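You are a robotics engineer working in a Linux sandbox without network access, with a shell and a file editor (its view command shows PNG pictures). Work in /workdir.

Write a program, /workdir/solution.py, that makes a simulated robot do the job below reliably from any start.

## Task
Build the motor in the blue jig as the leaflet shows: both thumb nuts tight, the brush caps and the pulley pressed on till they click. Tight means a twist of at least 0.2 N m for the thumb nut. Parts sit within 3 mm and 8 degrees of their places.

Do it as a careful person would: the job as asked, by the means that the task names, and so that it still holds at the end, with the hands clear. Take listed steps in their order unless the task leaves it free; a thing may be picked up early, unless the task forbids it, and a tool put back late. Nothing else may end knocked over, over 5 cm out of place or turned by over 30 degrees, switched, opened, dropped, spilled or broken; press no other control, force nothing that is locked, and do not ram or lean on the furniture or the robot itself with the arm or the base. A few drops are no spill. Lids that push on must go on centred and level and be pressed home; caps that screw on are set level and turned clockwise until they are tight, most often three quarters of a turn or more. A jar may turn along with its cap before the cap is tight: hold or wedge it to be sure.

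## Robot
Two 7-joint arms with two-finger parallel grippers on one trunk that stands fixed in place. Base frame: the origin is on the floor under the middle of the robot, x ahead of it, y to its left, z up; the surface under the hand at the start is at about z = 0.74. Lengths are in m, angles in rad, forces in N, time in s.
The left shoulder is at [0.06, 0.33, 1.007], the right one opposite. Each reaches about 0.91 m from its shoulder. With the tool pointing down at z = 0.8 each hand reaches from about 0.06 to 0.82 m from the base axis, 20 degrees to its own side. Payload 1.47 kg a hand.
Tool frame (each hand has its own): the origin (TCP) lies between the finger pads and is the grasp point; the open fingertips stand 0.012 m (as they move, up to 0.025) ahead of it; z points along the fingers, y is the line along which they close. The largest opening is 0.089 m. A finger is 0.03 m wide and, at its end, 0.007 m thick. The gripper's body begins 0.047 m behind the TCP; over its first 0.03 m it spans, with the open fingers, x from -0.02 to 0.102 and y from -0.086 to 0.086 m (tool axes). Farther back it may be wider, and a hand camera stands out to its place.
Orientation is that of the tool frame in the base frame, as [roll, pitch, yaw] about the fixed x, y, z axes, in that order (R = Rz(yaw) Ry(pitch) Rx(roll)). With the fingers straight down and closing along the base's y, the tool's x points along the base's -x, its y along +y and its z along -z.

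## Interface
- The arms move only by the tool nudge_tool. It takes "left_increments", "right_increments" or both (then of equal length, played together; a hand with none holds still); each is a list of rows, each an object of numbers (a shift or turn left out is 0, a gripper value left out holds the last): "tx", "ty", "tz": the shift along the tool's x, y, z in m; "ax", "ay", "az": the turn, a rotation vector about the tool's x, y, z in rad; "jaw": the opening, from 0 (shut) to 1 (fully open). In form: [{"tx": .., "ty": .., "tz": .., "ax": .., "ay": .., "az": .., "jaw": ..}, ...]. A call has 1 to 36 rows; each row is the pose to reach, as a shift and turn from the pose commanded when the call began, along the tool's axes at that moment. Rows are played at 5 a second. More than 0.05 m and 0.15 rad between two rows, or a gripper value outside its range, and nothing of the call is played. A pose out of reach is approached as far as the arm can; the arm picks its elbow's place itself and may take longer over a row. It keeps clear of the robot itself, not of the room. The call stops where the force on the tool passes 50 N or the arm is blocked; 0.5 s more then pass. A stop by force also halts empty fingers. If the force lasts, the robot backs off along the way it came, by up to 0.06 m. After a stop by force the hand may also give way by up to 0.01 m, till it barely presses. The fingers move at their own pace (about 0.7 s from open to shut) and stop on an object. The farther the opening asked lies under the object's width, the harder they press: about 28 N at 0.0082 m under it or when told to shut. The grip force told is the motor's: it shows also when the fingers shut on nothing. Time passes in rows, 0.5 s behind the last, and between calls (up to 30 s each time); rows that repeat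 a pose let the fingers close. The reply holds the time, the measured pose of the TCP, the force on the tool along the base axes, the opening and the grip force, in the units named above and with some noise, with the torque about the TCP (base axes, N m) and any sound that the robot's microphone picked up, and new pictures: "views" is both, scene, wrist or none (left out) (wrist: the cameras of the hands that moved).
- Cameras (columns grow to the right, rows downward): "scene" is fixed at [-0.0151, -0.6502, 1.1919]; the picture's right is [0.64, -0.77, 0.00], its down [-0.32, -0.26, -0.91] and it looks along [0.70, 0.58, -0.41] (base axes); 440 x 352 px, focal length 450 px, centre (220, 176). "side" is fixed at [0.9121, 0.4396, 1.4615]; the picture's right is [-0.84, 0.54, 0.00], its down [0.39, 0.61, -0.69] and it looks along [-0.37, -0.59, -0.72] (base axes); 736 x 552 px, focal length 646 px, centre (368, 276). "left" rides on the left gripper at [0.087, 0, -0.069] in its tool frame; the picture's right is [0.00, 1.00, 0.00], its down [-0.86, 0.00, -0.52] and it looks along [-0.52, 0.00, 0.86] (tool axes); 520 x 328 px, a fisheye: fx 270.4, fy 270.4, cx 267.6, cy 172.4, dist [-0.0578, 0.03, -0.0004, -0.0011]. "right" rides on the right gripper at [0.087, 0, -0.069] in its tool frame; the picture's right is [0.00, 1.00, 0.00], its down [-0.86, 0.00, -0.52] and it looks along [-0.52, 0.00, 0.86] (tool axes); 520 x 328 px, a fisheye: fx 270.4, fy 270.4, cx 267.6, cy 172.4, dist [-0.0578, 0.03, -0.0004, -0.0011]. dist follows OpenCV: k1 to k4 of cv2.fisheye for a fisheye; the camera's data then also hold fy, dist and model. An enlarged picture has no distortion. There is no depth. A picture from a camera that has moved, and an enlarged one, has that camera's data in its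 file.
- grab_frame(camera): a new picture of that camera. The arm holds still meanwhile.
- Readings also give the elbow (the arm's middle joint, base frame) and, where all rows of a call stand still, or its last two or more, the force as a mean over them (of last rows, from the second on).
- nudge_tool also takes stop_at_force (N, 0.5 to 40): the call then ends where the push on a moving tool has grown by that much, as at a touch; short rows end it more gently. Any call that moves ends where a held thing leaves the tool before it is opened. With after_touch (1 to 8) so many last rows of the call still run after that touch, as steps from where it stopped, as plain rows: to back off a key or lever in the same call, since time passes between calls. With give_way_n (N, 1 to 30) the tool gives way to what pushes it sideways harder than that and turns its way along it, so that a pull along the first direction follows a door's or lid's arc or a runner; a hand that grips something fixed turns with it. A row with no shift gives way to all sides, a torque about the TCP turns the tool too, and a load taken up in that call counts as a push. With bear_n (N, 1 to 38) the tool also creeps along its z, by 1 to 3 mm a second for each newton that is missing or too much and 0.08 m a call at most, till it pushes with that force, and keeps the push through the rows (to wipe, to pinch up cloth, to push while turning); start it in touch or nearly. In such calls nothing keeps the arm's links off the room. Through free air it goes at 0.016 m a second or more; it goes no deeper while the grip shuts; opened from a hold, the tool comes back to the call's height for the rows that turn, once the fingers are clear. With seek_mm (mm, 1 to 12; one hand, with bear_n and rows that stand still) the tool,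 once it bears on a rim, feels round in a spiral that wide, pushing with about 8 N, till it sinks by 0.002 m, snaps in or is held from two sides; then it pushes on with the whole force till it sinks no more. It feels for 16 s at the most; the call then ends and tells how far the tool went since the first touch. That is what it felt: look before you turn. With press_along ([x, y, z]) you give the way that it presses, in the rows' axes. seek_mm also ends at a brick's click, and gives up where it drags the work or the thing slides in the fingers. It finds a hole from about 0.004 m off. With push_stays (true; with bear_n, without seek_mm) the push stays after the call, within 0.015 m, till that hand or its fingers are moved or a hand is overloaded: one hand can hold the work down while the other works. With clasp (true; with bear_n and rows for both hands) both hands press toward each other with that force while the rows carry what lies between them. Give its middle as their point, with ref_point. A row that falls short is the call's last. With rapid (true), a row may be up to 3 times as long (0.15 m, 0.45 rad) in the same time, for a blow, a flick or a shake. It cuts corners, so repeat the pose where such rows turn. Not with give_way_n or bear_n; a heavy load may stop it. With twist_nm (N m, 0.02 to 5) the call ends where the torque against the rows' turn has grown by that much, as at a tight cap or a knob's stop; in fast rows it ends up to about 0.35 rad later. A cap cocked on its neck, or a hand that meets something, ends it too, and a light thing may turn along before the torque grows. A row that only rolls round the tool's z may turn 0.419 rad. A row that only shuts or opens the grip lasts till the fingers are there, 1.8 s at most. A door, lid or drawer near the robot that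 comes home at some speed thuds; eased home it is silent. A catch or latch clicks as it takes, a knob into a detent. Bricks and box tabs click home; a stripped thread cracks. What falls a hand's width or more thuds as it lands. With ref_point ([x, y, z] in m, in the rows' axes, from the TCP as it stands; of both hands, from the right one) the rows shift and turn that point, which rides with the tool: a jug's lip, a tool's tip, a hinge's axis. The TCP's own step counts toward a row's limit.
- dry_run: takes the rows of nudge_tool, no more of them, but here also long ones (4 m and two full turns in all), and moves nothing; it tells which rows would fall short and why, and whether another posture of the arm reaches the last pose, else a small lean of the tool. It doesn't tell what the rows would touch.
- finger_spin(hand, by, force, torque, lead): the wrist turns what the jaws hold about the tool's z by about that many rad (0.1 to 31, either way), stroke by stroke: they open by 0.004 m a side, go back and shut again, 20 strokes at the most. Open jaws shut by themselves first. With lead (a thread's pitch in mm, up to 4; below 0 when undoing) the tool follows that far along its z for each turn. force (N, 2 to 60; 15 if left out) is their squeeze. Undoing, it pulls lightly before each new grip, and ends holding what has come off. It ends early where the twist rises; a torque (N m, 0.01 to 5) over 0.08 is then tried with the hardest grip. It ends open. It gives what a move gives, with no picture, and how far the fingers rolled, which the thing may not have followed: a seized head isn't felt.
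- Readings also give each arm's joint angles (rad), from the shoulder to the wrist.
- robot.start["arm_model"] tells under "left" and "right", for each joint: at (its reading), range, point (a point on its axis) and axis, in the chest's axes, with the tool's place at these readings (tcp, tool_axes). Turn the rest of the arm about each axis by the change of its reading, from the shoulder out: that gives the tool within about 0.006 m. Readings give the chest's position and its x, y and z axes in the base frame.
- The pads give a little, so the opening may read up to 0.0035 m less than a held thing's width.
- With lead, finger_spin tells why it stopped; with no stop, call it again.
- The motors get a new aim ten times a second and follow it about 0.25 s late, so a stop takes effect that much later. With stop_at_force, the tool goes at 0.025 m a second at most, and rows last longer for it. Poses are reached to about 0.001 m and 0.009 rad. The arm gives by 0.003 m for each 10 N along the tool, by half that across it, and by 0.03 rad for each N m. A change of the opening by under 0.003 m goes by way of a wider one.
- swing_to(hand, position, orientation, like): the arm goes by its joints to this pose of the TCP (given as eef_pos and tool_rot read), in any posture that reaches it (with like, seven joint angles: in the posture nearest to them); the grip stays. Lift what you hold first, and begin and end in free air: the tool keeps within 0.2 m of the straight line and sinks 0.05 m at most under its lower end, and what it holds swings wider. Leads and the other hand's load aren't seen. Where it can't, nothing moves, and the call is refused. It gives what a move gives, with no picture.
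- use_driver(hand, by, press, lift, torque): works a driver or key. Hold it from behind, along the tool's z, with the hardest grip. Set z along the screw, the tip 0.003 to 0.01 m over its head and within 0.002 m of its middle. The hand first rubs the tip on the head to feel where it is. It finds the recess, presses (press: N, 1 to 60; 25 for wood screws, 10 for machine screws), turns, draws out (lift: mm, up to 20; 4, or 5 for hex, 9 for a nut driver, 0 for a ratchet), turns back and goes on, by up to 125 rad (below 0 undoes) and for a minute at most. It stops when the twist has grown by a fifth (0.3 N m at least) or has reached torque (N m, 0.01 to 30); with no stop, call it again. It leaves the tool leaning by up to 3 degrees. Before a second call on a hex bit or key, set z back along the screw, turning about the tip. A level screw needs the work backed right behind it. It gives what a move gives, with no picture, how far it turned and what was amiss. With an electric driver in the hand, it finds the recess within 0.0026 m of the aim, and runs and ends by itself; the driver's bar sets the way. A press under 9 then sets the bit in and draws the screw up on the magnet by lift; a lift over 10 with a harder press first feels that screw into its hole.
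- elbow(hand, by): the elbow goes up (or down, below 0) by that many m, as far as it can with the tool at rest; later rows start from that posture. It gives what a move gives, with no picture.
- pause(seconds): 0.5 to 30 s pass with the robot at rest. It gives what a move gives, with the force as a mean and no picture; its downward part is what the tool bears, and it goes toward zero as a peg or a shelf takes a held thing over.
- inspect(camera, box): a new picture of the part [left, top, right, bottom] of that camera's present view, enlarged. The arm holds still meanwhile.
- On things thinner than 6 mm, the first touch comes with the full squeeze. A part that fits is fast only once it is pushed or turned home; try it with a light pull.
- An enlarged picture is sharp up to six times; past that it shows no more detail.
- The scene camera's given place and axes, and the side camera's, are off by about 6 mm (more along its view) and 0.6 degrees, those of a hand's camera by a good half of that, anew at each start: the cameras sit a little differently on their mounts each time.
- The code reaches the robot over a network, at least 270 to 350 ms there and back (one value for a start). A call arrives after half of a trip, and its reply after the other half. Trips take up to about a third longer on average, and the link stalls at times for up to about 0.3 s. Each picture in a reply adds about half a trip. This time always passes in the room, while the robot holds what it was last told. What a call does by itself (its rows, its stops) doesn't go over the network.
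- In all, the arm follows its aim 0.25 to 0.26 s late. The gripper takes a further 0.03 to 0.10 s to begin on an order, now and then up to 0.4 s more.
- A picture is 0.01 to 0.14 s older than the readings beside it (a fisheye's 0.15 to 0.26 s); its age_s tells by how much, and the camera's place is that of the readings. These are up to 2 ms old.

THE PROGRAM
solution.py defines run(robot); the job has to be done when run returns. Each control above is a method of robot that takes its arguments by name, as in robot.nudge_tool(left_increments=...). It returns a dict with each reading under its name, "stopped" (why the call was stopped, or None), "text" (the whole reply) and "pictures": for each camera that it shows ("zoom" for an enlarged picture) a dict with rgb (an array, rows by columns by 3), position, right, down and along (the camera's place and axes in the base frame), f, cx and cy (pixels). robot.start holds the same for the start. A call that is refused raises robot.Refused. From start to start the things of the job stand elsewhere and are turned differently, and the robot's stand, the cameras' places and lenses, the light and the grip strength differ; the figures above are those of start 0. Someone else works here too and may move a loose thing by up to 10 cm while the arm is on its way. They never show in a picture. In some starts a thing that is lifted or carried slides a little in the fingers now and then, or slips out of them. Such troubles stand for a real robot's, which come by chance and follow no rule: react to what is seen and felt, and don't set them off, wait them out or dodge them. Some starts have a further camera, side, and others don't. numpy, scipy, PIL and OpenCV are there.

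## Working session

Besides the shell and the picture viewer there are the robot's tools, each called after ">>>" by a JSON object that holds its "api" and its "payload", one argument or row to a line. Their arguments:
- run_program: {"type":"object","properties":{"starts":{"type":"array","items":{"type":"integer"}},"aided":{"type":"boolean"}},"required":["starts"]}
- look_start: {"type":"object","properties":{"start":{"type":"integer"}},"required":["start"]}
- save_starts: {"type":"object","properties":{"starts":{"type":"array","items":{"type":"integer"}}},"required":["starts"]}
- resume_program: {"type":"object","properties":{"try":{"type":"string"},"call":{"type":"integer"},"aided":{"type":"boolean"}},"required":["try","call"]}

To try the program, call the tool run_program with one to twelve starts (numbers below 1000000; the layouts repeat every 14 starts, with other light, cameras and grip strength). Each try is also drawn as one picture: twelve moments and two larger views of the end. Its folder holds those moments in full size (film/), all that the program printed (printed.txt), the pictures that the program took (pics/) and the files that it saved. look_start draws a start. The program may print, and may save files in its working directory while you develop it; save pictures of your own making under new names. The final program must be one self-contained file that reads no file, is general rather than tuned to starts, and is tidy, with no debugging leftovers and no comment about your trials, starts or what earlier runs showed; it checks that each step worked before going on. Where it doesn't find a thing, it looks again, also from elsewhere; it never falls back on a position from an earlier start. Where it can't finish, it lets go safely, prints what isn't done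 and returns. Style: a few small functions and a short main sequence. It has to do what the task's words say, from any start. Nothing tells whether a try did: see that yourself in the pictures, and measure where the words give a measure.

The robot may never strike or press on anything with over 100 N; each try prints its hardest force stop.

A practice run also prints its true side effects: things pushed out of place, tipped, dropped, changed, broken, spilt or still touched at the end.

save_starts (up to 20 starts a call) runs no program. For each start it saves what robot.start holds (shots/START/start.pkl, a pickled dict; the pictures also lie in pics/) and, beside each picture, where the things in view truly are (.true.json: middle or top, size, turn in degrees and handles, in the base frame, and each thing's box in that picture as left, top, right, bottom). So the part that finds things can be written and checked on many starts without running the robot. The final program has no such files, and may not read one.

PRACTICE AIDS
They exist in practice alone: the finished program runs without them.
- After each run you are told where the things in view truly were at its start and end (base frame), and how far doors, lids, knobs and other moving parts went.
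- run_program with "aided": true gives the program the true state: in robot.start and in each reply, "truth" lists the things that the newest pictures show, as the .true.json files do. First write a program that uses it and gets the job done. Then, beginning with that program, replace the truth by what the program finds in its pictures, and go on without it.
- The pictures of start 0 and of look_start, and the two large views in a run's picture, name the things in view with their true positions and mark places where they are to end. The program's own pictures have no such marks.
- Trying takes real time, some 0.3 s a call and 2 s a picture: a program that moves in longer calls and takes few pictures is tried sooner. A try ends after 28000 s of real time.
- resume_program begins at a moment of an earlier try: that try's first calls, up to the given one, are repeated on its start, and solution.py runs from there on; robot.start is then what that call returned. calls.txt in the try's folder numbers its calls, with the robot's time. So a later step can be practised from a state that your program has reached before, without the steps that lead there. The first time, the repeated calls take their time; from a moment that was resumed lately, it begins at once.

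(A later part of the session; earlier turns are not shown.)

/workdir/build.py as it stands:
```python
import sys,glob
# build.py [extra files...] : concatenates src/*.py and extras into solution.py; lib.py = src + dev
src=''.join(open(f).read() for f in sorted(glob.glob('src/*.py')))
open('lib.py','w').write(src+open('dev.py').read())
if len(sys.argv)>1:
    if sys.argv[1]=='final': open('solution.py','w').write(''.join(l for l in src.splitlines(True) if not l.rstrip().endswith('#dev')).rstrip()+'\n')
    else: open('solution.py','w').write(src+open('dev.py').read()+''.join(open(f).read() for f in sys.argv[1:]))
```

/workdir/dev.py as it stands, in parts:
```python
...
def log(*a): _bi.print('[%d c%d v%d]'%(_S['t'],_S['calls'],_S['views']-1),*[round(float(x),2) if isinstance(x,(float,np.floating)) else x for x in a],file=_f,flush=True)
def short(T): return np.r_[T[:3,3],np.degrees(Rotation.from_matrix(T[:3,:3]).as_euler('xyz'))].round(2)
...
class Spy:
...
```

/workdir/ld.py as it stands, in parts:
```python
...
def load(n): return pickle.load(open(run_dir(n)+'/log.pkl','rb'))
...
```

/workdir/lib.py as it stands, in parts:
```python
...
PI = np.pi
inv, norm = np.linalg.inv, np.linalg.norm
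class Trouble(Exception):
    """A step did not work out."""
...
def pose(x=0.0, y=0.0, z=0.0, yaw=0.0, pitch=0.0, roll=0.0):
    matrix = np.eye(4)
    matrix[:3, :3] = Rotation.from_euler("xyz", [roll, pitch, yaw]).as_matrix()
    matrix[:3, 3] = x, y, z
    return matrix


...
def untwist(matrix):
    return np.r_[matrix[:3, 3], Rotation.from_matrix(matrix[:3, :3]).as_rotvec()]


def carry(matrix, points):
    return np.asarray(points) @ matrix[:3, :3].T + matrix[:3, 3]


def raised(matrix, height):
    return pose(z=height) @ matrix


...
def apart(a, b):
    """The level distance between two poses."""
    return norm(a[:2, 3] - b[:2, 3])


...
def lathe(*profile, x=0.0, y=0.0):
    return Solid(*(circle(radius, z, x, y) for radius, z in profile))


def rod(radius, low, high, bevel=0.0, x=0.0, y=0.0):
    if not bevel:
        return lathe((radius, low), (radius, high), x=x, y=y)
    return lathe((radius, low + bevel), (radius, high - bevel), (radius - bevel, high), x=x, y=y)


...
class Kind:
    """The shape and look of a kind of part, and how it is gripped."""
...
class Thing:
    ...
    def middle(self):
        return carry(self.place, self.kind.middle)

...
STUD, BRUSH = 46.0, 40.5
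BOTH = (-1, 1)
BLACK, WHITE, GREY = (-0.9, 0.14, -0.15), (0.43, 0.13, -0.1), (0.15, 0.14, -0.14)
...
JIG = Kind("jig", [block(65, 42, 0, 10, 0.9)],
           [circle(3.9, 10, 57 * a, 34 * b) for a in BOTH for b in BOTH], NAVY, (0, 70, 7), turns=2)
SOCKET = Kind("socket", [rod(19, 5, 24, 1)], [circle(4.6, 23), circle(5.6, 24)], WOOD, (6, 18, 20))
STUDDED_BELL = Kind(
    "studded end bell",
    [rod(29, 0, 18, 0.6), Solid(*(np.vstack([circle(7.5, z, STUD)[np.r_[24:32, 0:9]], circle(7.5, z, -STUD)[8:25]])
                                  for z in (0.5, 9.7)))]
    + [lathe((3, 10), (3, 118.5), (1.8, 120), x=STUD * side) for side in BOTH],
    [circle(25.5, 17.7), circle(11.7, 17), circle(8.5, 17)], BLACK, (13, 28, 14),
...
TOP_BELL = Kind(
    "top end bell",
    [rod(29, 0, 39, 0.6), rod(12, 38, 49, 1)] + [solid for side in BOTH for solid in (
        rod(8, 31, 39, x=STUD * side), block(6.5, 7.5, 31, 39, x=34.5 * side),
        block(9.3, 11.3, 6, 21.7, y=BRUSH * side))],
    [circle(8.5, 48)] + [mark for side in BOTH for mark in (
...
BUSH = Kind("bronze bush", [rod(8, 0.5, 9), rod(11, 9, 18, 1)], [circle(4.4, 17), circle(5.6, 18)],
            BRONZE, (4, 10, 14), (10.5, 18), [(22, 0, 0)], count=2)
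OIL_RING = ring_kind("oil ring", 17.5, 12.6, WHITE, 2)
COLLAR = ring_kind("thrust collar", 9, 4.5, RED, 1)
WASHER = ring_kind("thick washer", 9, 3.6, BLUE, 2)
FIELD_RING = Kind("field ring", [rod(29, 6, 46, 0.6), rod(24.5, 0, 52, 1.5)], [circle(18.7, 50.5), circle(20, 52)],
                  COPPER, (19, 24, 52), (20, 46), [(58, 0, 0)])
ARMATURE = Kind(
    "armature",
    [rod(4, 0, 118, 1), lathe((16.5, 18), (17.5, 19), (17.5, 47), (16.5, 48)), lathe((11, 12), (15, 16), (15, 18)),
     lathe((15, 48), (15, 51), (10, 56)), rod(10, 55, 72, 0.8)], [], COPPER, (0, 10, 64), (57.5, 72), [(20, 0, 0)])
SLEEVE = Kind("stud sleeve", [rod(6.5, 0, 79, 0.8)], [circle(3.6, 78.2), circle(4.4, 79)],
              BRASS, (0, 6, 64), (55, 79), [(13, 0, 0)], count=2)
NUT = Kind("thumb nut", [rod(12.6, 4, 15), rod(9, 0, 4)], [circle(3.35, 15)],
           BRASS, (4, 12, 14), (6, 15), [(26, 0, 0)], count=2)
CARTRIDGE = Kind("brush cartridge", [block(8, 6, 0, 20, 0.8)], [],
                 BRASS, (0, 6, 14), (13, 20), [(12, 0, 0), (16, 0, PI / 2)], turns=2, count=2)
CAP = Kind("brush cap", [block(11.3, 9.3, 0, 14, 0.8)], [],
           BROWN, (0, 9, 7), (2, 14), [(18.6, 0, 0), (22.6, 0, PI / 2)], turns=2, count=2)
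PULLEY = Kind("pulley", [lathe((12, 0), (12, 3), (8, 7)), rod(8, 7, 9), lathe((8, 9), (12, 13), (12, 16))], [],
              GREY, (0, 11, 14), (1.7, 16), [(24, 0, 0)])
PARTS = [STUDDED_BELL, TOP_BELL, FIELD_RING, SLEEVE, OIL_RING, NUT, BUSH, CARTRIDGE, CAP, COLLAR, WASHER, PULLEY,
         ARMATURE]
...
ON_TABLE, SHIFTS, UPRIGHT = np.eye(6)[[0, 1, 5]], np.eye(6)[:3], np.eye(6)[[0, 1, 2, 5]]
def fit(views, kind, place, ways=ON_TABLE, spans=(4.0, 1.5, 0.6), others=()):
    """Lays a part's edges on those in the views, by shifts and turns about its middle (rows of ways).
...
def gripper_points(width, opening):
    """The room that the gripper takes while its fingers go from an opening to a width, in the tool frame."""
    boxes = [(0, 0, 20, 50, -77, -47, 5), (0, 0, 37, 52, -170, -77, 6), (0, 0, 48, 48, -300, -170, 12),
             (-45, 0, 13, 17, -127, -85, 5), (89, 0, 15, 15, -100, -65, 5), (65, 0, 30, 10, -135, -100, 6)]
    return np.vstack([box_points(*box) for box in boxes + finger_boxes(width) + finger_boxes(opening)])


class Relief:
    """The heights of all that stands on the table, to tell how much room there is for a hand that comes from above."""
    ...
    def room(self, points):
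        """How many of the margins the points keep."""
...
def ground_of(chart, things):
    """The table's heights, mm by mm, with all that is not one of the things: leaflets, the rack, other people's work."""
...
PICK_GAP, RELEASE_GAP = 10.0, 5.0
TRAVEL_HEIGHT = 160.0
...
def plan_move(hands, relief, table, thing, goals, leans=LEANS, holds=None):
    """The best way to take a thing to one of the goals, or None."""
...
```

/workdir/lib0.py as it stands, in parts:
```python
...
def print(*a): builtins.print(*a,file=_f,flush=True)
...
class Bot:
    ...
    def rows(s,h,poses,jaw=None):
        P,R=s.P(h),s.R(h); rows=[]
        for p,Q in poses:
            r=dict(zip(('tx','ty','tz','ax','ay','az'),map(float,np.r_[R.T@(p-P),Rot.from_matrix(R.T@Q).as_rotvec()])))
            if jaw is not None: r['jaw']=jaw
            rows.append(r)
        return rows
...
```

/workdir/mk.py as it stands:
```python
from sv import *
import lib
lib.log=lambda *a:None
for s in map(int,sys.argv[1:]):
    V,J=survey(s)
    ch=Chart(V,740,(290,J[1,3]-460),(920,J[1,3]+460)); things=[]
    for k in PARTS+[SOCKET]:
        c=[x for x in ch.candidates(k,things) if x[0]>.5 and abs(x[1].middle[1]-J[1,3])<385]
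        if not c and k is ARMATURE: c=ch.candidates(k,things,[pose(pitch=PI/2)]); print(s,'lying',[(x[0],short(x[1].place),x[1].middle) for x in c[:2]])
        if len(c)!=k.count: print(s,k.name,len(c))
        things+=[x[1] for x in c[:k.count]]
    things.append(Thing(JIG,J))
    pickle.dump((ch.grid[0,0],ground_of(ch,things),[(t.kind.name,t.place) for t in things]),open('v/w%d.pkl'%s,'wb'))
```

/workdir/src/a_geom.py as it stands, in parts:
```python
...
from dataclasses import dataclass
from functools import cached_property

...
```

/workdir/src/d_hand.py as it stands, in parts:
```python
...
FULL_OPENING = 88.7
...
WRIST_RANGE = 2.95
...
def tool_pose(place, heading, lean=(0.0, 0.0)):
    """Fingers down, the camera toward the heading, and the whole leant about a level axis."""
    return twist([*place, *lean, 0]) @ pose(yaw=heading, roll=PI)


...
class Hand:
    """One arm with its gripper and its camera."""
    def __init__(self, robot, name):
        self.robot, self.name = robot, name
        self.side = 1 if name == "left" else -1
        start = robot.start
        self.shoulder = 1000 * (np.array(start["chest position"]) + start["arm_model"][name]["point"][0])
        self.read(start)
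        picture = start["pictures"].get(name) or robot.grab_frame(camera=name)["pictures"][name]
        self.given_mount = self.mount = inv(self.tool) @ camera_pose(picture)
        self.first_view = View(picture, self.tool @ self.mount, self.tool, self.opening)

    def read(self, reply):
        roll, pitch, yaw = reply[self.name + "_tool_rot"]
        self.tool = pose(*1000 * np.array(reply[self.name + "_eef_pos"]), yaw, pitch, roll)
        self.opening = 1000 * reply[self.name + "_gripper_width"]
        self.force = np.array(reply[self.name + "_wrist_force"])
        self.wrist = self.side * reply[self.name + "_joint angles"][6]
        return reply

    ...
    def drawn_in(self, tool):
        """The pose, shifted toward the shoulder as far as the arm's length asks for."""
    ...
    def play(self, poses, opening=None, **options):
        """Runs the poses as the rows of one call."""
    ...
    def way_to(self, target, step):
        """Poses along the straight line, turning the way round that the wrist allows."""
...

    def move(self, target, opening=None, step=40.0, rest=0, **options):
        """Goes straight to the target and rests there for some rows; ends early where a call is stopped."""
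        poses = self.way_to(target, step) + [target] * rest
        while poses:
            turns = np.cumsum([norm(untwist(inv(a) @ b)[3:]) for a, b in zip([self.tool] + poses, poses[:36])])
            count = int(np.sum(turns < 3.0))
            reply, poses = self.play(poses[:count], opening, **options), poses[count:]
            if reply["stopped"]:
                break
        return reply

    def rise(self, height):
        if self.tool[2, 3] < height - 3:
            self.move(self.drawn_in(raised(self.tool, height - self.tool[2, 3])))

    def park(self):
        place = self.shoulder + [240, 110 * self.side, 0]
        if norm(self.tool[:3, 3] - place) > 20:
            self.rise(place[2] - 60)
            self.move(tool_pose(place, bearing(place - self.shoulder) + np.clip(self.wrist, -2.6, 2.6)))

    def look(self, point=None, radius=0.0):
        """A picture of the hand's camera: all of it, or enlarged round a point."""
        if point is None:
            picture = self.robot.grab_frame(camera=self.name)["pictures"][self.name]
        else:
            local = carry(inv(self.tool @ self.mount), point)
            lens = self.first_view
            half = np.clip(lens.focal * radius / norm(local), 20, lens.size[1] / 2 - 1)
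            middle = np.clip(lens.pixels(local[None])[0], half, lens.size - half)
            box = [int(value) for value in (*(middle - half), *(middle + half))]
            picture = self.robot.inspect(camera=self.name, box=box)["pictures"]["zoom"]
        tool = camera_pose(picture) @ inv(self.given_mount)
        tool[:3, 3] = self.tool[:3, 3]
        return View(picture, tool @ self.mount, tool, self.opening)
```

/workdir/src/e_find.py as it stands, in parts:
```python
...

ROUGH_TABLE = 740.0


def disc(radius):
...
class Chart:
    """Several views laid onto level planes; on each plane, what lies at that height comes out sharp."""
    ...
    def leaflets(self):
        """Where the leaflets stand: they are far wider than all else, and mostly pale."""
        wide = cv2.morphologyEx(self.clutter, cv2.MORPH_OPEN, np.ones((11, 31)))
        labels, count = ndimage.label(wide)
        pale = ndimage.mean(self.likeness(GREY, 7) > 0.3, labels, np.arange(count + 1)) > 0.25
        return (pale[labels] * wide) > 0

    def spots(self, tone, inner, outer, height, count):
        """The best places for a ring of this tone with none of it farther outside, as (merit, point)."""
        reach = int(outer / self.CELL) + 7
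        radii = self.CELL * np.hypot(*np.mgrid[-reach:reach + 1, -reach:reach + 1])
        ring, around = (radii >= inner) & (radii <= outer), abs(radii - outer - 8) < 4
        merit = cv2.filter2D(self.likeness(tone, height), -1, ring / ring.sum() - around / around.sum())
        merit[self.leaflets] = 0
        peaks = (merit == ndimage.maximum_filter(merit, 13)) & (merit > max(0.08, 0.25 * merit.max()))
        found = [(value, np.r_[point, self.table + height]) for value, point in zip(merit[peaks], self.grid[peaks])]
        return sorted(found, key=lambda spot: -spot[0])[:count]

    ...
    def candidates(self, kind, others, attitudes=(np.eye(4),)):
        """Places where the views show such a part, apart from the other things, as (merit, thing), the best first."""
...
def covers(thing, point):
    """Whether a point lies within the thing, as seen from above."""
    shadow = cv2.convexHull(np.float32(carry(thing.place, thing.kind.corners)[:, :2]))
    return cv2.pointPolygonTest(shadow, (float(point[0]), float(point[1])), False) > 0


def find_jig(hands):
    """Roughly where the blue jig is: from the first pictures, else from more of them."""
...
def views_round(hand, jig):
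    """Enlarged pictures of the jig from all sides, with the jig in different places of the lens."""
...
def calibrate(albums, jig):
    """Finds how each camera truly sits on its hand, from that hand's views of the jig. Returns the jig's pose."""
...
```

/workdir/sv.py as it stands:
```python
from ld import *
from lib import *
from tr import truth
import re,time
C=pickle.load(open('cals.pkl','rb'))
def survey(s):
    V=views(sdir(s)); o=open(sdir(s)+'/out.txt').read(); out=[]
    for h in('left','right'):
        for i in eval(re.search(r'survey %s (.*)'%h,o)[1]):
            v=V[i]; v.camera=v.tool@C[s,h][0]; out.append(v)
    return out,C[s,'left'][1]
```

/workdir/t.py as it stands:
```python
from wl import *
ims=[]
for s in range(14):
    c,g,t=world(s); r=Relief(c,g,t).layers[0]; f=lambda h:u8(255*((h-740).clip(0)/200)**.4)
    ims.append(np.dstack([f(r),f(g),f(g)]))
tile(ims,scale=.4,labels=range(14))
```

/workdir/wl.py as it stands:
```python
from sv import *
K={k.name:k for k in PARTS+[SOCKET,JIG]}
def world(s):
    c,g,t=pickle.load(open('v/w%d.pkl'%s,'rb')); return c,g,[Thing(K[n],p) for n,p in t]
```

View /workdir/v/a.png

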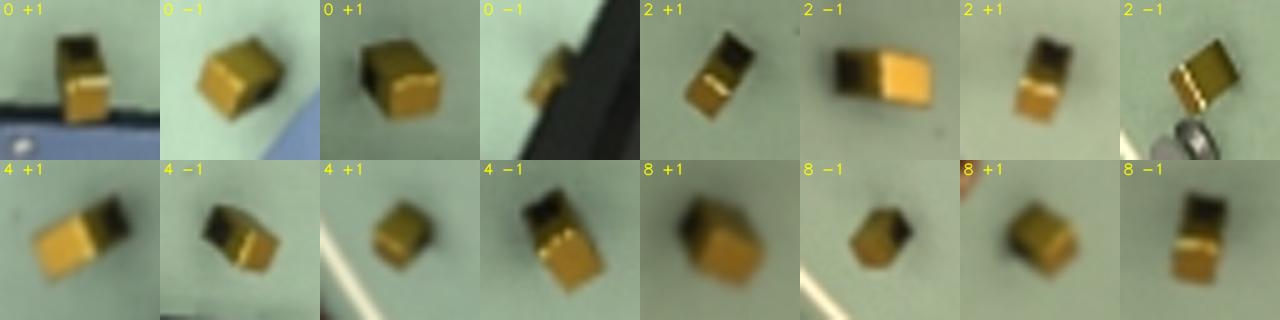

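```bash
cd /workdir && sed -i 's/from functools import cached_property/from functools import cache, cached_property/' src/a_geom.py; python3 build.py; export OMP_NUM_THREADS=1 OPENBLAS_NUM_THREADS=1; (python3 mk.py 0 1 2 3 4 5 6 > o1 2>&1 &  python3 mk.py 7 8 9 10 11 12 13 >o2 2>&1; wait; cat o1 o2); python3 t.py
```

```text
0 armature 2
/workdir/mk.py:9: UserWarning: Gimbal lock detected. Setting third angle to zero since it is not possible to uniquely determine all angles.
  if not c and k is ARMATURE: c=ch.candidates(k,things,[pose(pitch=PI/2)]); print(s,'lying',[(x[0],short(x[1].place),x[1].middle) for x in c[:2]])
<sys>:0: UserWarning: Gimbal lock detected. Setting third angle to zero since it is not possible to uniquely determine all angles.
7 lying [(np.float64(0.48071530347782665), array([739.42, 195.51, 756.07, -33.26,  90.  ,   0.  ]), array([788.76, 227.87, 756.07])), (np.float64(0.36658605868297667), array([794.82, 235.35, 753.66, 140.84,  90.  ,   0.  ]), array([749.07, 198.09, 753.66]))]
7 armature 3
```

View /workdir/v/a.png

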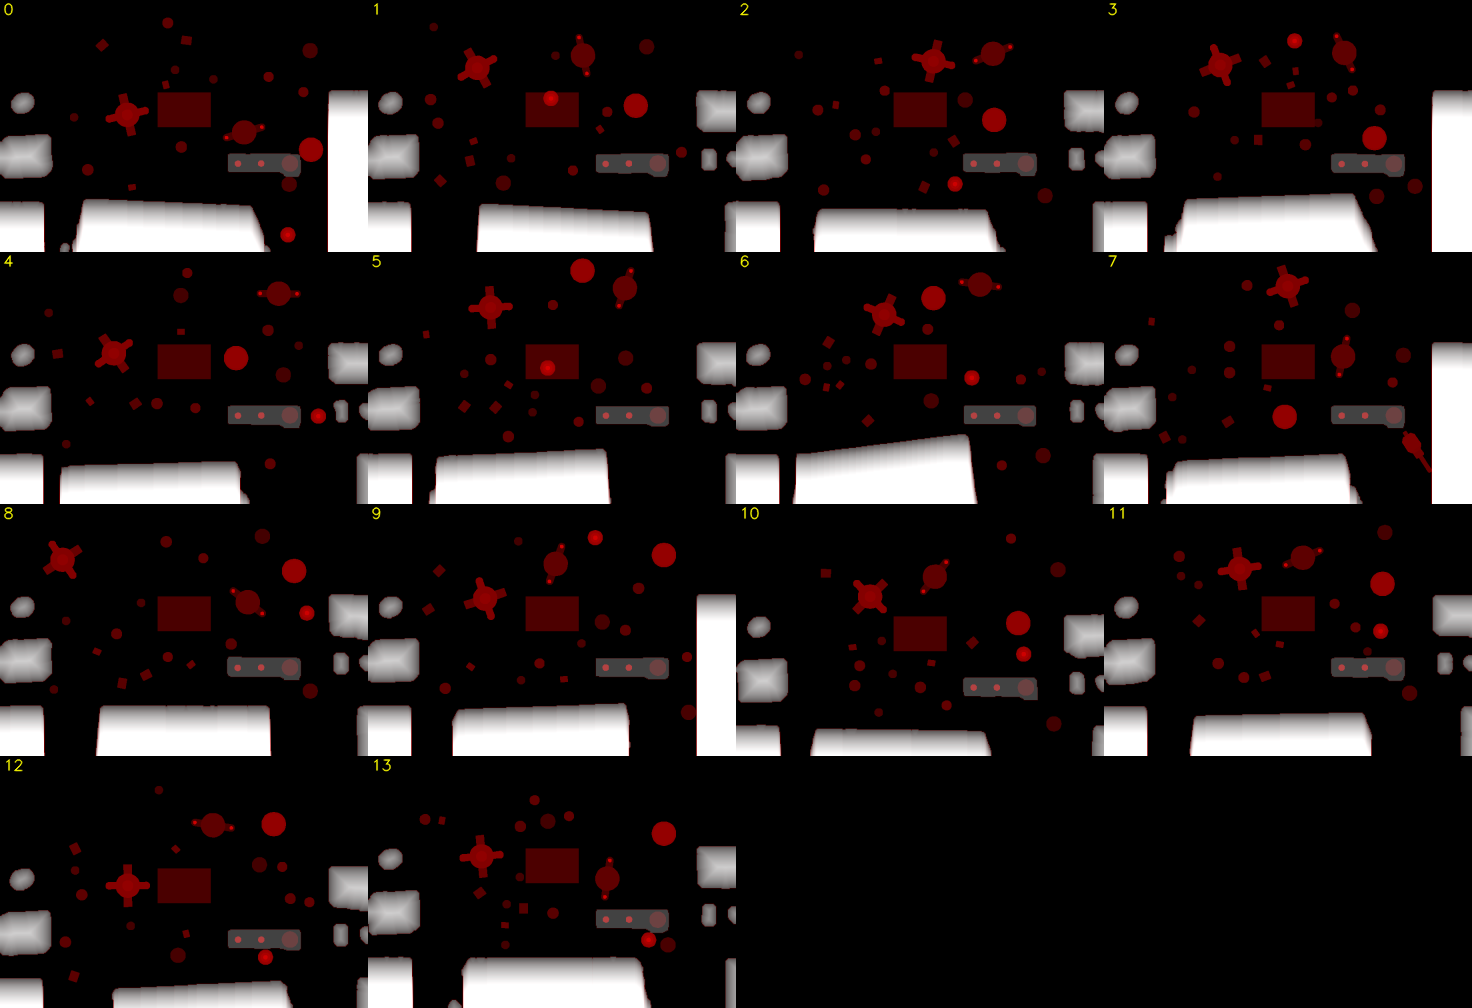

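```bash
cd /workdir && python3 - <<'E'
p='src/e_find.py'; s=open(p).read()
a=s.index('        """Where the leaflets stand'); b=s.index('    def spots')
s=s[:a]+'''        """Where the leaflets stand: they are wide, and reach to the back of the table."""
        labels = ndimage.label(cv2.morphologyEx(self.clutter, cv2.MORPH_OPEN, np.ones((15, 31))))[0]
        return np.isin(labels, labels[self.grid[..., 0] > FAR - 10]) & (labels > 0)

'''+s[b:]
s=s.replace("ROUGH_TABLE = 740.0\n","ROUGH_TABLE = 740.0\nNEAR, FAR = 280.0, 930.0\n")
open(p,'w').write(s)
p='src/d_hand.py'; s=open(p).read()
s=s.replace("norm(local), 20, lens","norm(local), 43, lens")
a=s.index('    def move('); b=s.index('    def rise(')
s=s[:a]+'''    def move(self, target, opening=None, step=40.0, rest=0):
        """Goes straight to the target through free air, and rests there for some rows."""
        poses = [self.drawn_in(tool) for tool in self.way_to(target, step)[:-1]] + [target] * (1 + rest)
        while poses:
            turns = np.cumsum([norm(untwist(inv(a) @ b)[3:]) for a, b in zip([self.tool] + poses, poses[:36])])
            count = int(np.sum(turns < 3.0))
            reply, poses = self.play(poses[:count], opening), poses[count:]
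            if reply["stopped"]:
                raise Trouble(f"the {self.name} hand was stopped: {reply['stopped']}")

    def set_opening(self, opening):
        self.play([self.tool] * 2, opening)

'''+s[b:]
s=s.replace('''        self.read(start)
''','''        self.read(start)
        self.load = None
''')
open(p,'w').write(s)
E
cat > src/g_work.py <<'E'
# ---------------------------------------------------------------- the bench

class Bench:
    """Both hands, and what is known of the table."""

    def __init__(self, hands):
        self.hands = hands
        rough, albums = find_jig(hands), {}
        for hand in hands:
            self.make_room(hand)
            albums[hand] = views_round(hand, rough)
        self.jig = Thing(JIG, calibrate(albums, rough))
        self.table = self.jig.place[2, 3]
        self.motor = raised(self.jig.place, JIG.height)
        self.built, self.loose = [], []
        log('jig', short(self.jig.place))  #dev

    def make_room(self, hand):
        for other in self.hands:
            if other is not hand:
                other.park()

    def survey(self):
        """Looks over the whole work place for the parts that are still loose."""
        x, y = self.jig.place[:2, 3]
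        views = []
        for hand in self.hands[::-1]:
            self.make_room(hand)
            lanes = [lane for lane in y + hand.side * np.arange(-320, 321, 160) if (lane > 0) == (hand.side > 0)]
            for index, lane in enumerate(lanes):
                for ahead in (-220, -100, 20, 130)[::1 - 2 * (index % 2)]:
                    place = x + ahead, lane, self.table + 210
                    outward = hand.outward(pose(*place))
                    turn = np.clip(np.copysign(PI, hand.wrist) - outward, -WRIST_RANGE, WRIST_RANGE)
                    hand.move(hand.drawn_in(tool_pose(place, outward + turn)), FULL_OPENING, rest=1)
                    views.append(hand.look())
        chart = Chart(views, self.table, (NEAR, y - 460), (FAR, y + 460))
        self.loose = []
        for kind in PARTS + [SOCKET]:
            found = [thing for merit, thing in chart.candidates(kind, self.built + self.loose)
                     if merit > 0.5 and abs(thing.middle[1] - y) < 385]
            self.loose += found[:kind.count - sum(thing.kind is kind for thing in self.built)]
        for thing in self.loose:
            levels = self.table + np.array([0, 6 * (thing.kind is SLEEVE), 10 * covers(self.jig, thing.middle)])
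            thing.place[2, 3] = levels.max()
            log('found', thing.kind.name, short(thing.place))  #dev
        self.corner, self.ground = chart.grid[0, 0], ground_of(chart, self.things())

    def things(self, without=None):
        return [thing for thing in [self.jig] + self.built + self.loose if thing is not without]

    def relief(self, without=None):
        return Relief(self.corner, self.ground, self.things(without))

    def neighbours(self, thing):
        return [other for other in self.things(thing) if norm(other.middle - thing.middle) < 140]

    def cloud(self, hand):
        """Points all over the hand and its load, in the tool frame."""
        points = gripper_points(round(hand.opening), round(hand.opening))
        return np.vstack([points, carry(hand.load.place, hand.load.kind.corners)]) if hand.load else points

    def aloft(self, hand, tool):
        """The pose, raised till the hand and its load pass over the motor."""
        return raised(tool, max(0.0, self.table + TRAVEL_HEIGHT - carry(tool, self.cloud(hand))[:, 2].min()))

    def travel(self, hand, tool, opening=None):
        """Brings the hand over a pose: up first, then across, round the leaflet where that is in the way."""
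        self.make_room(hand)
        if self.aloft(hand, hand.tool)[2, 3] > hand.tool[2, 3] + 3:
            hand.move(hand.drawn_in(self.aloft(hand, hand.tool)))
        target, relief = hand.drawn_in(self.aloft(hand, tool)), self.relief()
        if any(relief.room(carry(on_way, self.cloud(hand))) < 3 for on_way in hand.way_to(target, 20)):
            log('detour')  #dev
            for end in (hand.tool, target):
                hand.move(hand.drawn_in(pose(min(0.0, self.jig.place[0, 3] - end[0, 3]), z=15) @ end), opening)
        hand.move(target, opening, rest=2)

    def sight(self, hand, thing, span):
        """Corrects the thing's place from a close picture."""
        view = hand.look(thing.middle, thing.kind.size + span + 3)
        place, support = fit([view], thing.kind, thing.place, ON_TABLE, (span, 1.2, 0.5), self.neighbours(thing))
        log('  sight', thing.kind.name, support, untwist(inv(thing.place) @ place)[[0, 1, 5]] * [1, 1, 57.3])  #dev
        if support < 0.4:
            raise Trouble(f"the {thing.kind.name} is not where it was")
        thing.place = place

    def pick(self, plan, thing):
        hand, kind = plan.hand, thing.kind
        thing.place = plan.start
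        self.travel(hand, thing.place @ plan.grip, plan.width + PICK_GAP)
        self.sight(hand, thing, 5.0)
        above = carry(thing.place, kind.corners)[:, 2].max() + 6 - carry(thing.place @ plan.grip, self.cloud(hand))[:, 2].min()
        hand.move(raised(thing.place @ plan.grip, above), step=25, rest=2)
        self.sight(hand, thing, 2.0)
        tool = thing.place @ plan.grip
        if hand.play(hand.way_to(tool, 5) + [tool], stop_at_force=5)["stopped"]:
            raise Trouble(f"the fingers met something on their way to the {kind.name}")
        log('  at', untwist(inv(tool) @ hand.tool) * [1, 1, 1, 57.3, 57.3, 57.3])  #dev
        hand.set_opening(plan.width - 10)
        log('  closed', hand.opening, hand.force)  #dev
        if abs(hand.opening - plan.width + 1) > 4:
            raise Trouble(f"the fingers missed the {kind.name}")
        view = hand.look(thing.middle, kind.size + 4)
        place, support = fit([view], kind, thing.place, ON_TABLE, (2, 0.6), self.neighbours(thing))
        free, support2 = fit([view], kind, place, np.eye(6), (0.5,), self.neighbours(thing))
        hand.load = Thing(kind, inv(view.tool) @ place)
        hand.bias = inv(free) @ place
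        log('  held', support, untwist(plan.grip @ hand.load.place) * [1, 1, 1, 57.3, 57.3, 57.3], 'free', support2, untwist(inv(place) @ free) * [1, 1, 1, 57.3, 57.3, 57.3])  #dev
        self.loose.remove(thing)
        hand.move(raised(hand.tool, 25), step=8)

    def check_load(self, hand):
        kind, held = hand.load
        view = hand.look(carry(hand.tool @ held, kind.middle), kind.size + 4)
        place, support = fit([view], kind, view.tool @ held, ON_TABLE, (2, 0.6), self.built)
        free, support2 = fit([view], kind, place, np.eye(6), (0.5,), self.built)
        log('  load', support, untwist(inv(view.tool @ held) @ place) * [1, 1, 1, 57.3, 57.3, 57.3], 'free', support2, untwist(inv(view.tool @ held) @ free @ hand.bias) * [1, 1, 1, 57.3, 57.3, 57.3])  #dev
        hand.load.place = inv(view.tool) @ place

    def insert(self, plan, step):
        hand, goal, kind = plan.hand, plan.goal, step.kind
        self.travel(hand, goal @ inv(hand.load.place))
        hand.move(raised(goal, step.entry + 7) @ inv(hand.load.place), step=20, rest=2)
        self.check_load(hand)
        if step.guide:
            expected = pose(*goal[:2, 3], self.motor[2, 3]) if step.guide in (STUD_TIP, SHAFT_TIP) else next(
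                thing.place for thing in self.things() if thing.kind is step.guide)
            view = hand.look(carry(goal, [0, 0, step.entry - 5]), 1 if step.guide.turns > 2 else 40)
            others = [Thing(kind, view.tool @ hand.load.place)] + [thing for thing in self.built if thing.kind is not step.guide]
            place, support = fit([view], step.guide, expected, ON_TABLE, (3, 1), others)
            log('  guide', step.guide.name, support, view.tool[:3, :3].T @ (place - expected)[:3, 3], short(place))  #dev
            if support > 0.4:
                goal = place @ inv(expected) @ goal
        tool = goal @ inv(hand.load.place)
        hand.move(raised(tool, step.entry + 3), rest=1)
        log('  over', untwist(inv(tool) @ hand.tool) * [1, 1, 1, 57.3, 57.3, 57.3], hand.force)  #dev
        for attempt in range(2):
            top = hand.tool[2, 3] - tool[2, 3]
            heights = np.r_[np.arange(top - 1.5, max(top - 7, 3), -1.5), np.arange(top - 9, 3, -4.5), 3, 2, 1, 0, -1, -2]
            if step.drop:
                heights = heights[heights >= 0]
            heights = heights[heights < top]
            if len(heights):
                hand.play([raised(tool, height) for height in heights], stop_at_force=6)
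            left = hand.tool[2, 3] - tool[2, 3]
            log('  down', untwist(inv(tool) @ hand.tool) * [1, 1, 1, 57.3, 57.3, 57.3], hand.tool[:3, :3].T @ hand.force)  #dev
            if left < 1.5 or kind in (NUT, CAP, PULLEY):
                break
            hand.play([hand.tool] * 3, bear_n=12, seek_mm=3)
            log('  seek', untwist(inv(tool) @ hand.tool) * [1, 1, 1, 57.3, 57.3, 57.3], hand.force)  #dev
            tool[:2, 3] = hand.tool[:2, 3]
        if kind in (CAP, PULLEY):
            hand.play([hand.tool] * 12, bear_n=35)
            log('  press', untwist(inv(tool) @ hand.tool) * [1, 1, 1, 57.3, 57.3, 57.3], hand.force)  #dev
        if kind is NUT:
            for _ in range(5):
                reply = hand.read(hand.robot.finger_spin(hand=hand.name, by=31, force=20, torque=0.3, lead=1.0))
                log('  spin', untwist(inv(tool) @ hand.tool) * [1, 1, 1, 57.3, 57.3, 57.3], hand.force)  #dev
                if 'twist' in reply['text']:
                    break
        place = hand.tool @ hand.load.place
        hand.set_opening(plan.width + RELEASE_GAP)
        log('  open', untwist(inv(tool) @ hand.tool) * [1, 1, 1, 57.3, 57.3, 57.3], hand.force)  #dev
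        hand.load = None
        hand.move(raised(hand.tool, kind.height - kind.band[0] + 12), step=15, rest=2)
        thing = Thing(kind, raised(goal, -step.drop))
        views = [hand.look(thing.middle, kind.size + 5)]
        if kind in (STUDDED_BELL, TOP_BELL):
            self.travel(hand, tool_pose(carry(goal, [0, 0, 0]), hand.outward(goal) + hand.wrist - np.copysign(2.0, hand.wrist)))
            views.append(hand.look(thing.middle, kind.size + 5))
        high, support2 = fit(views, kind, thing.place, SHIFTS[2:], (6, 2), self.built)
        place, support = fit(views, kind, thing.place, ON_TABLE, (3, 1), self.built)
        log('  sits', support, short(inv(self.motor) @ place), 'z', support2, high[2, 3] - place[2, 3])  #dev
        thing.place = place
        if kind is STUDDED_BELL:
            self.motor = place
        self.built.append(thing)

    def fit_part(self, step):
        seats = [raised(self.motor @ seat, step.drop) for seat in step.seats]
        seats = [seat for seat in seats if not any(
            thing.kind is step.kind and norm((thing.place - seat)[:3, 3]) < 20 for thing in self.built)]
        options = [(plan_move(self.hands, self.relief(thing), self.table, thing, seats, holds=step.kind.holds[:1] if step.kind in (CAP, CARTRIDGE) else None), thing)
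                   for thing in self.loose if thing.kind is step.kind]
        plan, thing = min((option for option in options if option[0]), key=lambda option: option[0].cost)
        log('STEP', step.kind.name, plan.hand.name, plan.cost, 'grip', short(plan.grip), 'from', short(plan.start), 'to', short(plan.goal))  #dev
        self.pick(plan, thing)
        self.insert(plan, step)


@dataclass
class Step:
    kind: Kind
    seats: list
    entry: float
    guide: Kind = None
    drop: float = 0.0


STUD_TIP = Kind("stud", [lathe((3, 90), (3, 118.5), (1.8, 120))], [], GREY, ())
SHAFT_TIP = Kind("shaft", [rod(4, 100, 133, 1)], [], GREY, ())


def on_axis(height):
    return [pose(z=height)]


def on_studs(height):
    return [pose(STUD * side, 0, height) for side in BOTH]


def in_boxes(height):
    return [pose(0, BRUSH * side, height, PI / 2) for side in BOTH]


LEAFLET = [
    Step(STUDDED_BELL, on_axis(0), 20, JIG),
    Step(BUSH, on_axis(9), 9, STUDDED_BELL),
    Step(OIL_RING, on_axis(9), 9, STUDDED_BELL, drop=9),
    Step(FIELD_RING, on_axis(12), 15, STUDDED_BELL),
    Step(ARMATURE, on_axis(15), 37, FIELD_RING),
    Step(COLLAR, on_axis(87), 46, SHAFT_TIP),
    Step(SLEEVE, on_studs(10), 110, STUD_TIP),
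    Step(TOP_BELL, on_axis(58), 44),
    Step(OIL_RING, on_axis(97), 10, TOP_BELL),
    Step(BUSH, on_axis(98), 35, SHAFT_TIP),
    Step(WASHER, on_studs(97), 23, STUD_TIP),
    Step(NUT, on_studs(105), 15, STUD_TIP),
    Step(CARTRIDGE, in_boxes(68), 12, TOP_BELL),
    Step(CAP, in_boxes(80), 17, TOP_BELL),
    Step(PULLEY, on_axis(119), 14, SHAFT_TIP),
]


def run(robot):
    robot = Spy(robot)  #dev
    hands = [Hand(robot, name) for name in ("left", "right")]
    bench = Bench(hands)
    bench.survey()
    for step in LEAFLET:
        for _ in step.seats:
            keep(bench)  #dev
            bench.fit_part(step)
    for hand in hands:
        hand.park()
    log('real', _tm.time() - _T0)  #dev
E
cat >> dev.py <<'E'
def keep(b):
    th=lambda L:[(t.kind.name,t.place) for t in L]
    _pk.dump(dict(mounts=[(h.mount,h.given_mount) for h in b.hands],jig=b.jig.place,motor=b.motor,built=th(b.built),loose=th(b.loose),corner=b.corner,ground=cv2.imencode('.png',np.uint16(np.rint(b.ground-b.table)))[1]),open('state%d.pkl'%_S['calls'],'wb'))
E
python3 build.py; cat > plant.py <<'E'
from wl import *
import warnings; warnings.simplefilter('ignore')
class R: pass
for s in map(int,sys.argv[1:]):
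    c,g,t=world(s); r=R(); r.start=pickle.load(open('shots/%d/start.pkl'%s,'rb')); H=[Hand(r,n) for n in('left','right')]
    motor=raised(t[-1].place,10); tb=t[-1].place[2,3]; built=[]; out=[]; t0=time.time()
    for x in t[:-1]:
        if x.upright: x.place[2,3]=740+6*(x.kind is SLEEVE)+10*covers(t[-1],x.middle)
    for st in LEAFLET:
        seats=[raised(motor@q,st.drop) for q in st.seats]
        for _ in st.seats:
            op=[(plan_move(H,Relief(c,g,[y for y in t+built if y is not x]),740,x,seats),x) for x in t if x.kind is st.kind]
            p,x=min(op,key=lambda o:o[0].cost if o[0] else 1e9); t.remove(x)
            G=p.goal if p else seats[0]; seats=[q for q in seats if apart(q,G)>5]; built.append(Thing(st.kind,raised(G,-st.drop)))
            if not p: out.append('%s NONE'%st.kind.name)
            elif p.cost>3.5 or abs(short(p.grip)[4])>1: out.append('%s %s %.1f l%.0f'%(st.kind.name[-8:],p.hand.name[0],p.cost,-short(p.grip)[4]))
    print(s,round(time.time()-t0),'; '.join(out),flush=True)
E
export OMP_NUM_THREADS=1 OPENBLAS_NUM_THREADS=1; (python3 plant.py 0 1 2 3 4 5 6 > o1 2>&1 &  python3 plant.py 7 8 9 10 11 12 13 >o2 2>&1; wait; cat o1 o2)
```

```text
0 6 field ring NONE; armature l 8.2 l40; d sleeve r 5.6 l10; d sleeve l 6.1 l20; oil ring l 7.2 l10; artridge r 10.2 l30; brush cartridge NONE; rush cap r 4.6 l-0; rush cap r 4.8 l-0
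1 9 bronze bush NONE; oil ring NONE; field ring NONE; armature r 9.6 l40; d sleeve l 4.0 l-0; d sleeve l 5.9 l10; oil ring r 6.3 l10; nze bush l 5.9 l10; artridge r 3.7 l-0; artridge l 4.6 l-0; rush cap r 6.0 l-0; rush cap r 6.7 l-0
2 5 armature r 5.7 l20; d sleeve l 5.5 l-0; d sleeve r 6.1 l20; oil ring l 6.9 l10; humb nut r 5.0 l10; rush cap r 6.3 l-0; rush cap r 9.6 l20
3 6 oil ring l 11.7 l40; t collar l 12.2 l30; d sleeve l 4.0 l-0; d sleeve l 5.9 l10; oil ring l 7.4 l20; k washer r 4.1 l-0; artridge r 3.7 l-0; brush cartridge NONE; rush cap l 5.7 l-0; rush cap r 5.9 l-0
4 5 d sleeve l 3.6 l-0; d sleeve l 4.3 l-0; k washer r 6.7 l10; artridge r 4.0 l-0; brush cartridge NONE; rush cap r 5.1 l-0; rush cap r 6.4 l-0; pulley l 6.0 l20
5 8 bronze bush NONE; oil ring NONE; eld ring l 5.2 l-0; armature NONE; d sleeve l 3.8 l-0; k washer l 5.9 l10; humb nut r 6.5 l30; artridge l 4.9 l-0; rush cap r 6.2 l-0; rush cap r 7.0 l-0
6 5 d sleeve l 3.8 l-0; oil ring l 6.9 l20; nze bush l 6.5 l20; artridge r 4.6 l-0; artridge r 4.5 l-0; rush cap r 5.2 l-0; rush cap r 8.4 l10; pulley l 4.6 l-10
7 5 armature NONE; t collar r 4.8 l-0; d sleeve l 5.5 l-0; d sleeve r 6.1 l20; artridge r 11.5 l60; rush cap r 6.1 l-0; rush cap r 9.1 l10
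8 6 armature l 4.2 l10; d sleeve r 7.3 l10; d sleeve l 7.9 l20; oil ring l 7.1 l10; k washer r 6.0 l10; artridge r 3.6 l-0; artridge r 4.5 l-0; rush cap r 6.1 l-0; rush cap r 7.1 l-0
9 5 nze bush r 3.7 l-0; d sleeve l 3.6 l-0; d sleeve l 4.3 l-0; oil ring NONE; nze bush l 9.8 l50; k washer r 6.6 l10; artridge r 4.5 l-0; artridge l 7.6 l20; rush cap r 4.9 l-0; rush cap r 5.4 l-0
10 5 armature r 5.3 l20; t collar r 7.6 l20; d sleeve r 6.2 l20; d sleeve r 6.8 l20; oil ring l 9.3 l30; nze bush r 6.2 l20; k washer r 4.7 l-0; humb nut r 3.9 l-0; artridge r 3.8 l-0; brush cartridge NONE; rush cap r 4.9 l-0; rush cap r 6.2 l-0
11 5 t collar l 5.7 l-0; d sleeve l 5.5 l-0; d sleeve r 6.3 l20; oil ring l 6.7 l10; artridge r 14.2 l60; brush cartridge NONE; rush cap r 5.0 l-0; rush cap r 6.5 l-0
12 5 armature l 5.8 l20; t collar r 4.4 l-0; d sleeve l 5.9 l20; d sleeve l 6.5 l10; oil ring r 8.4 l30; humb nut r 4.8 l-0; artridge l 4.1 l-0; artridge r 8.1 l20; rush cap r 5.4 l-0; rush cap r 9.6 l30
13 5 armature l 4.6 l10; t collar r 8.1 l30; d sleeve l 3.6 l-0; d sleeve l 4.3 l-0; oil ring l 6.1 l10; k washer r 9.3 l30; humb nut l 3.8 l-0; artridge r 3.5 l-0; artridge r 5.3 l-0; rush cap r 5.6 l-0; rush cap r 6.7 l-0
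```

```bash
cd /workdir && touch x_none.py && python3 build.py x_none.py
```

```text
(no output)
```

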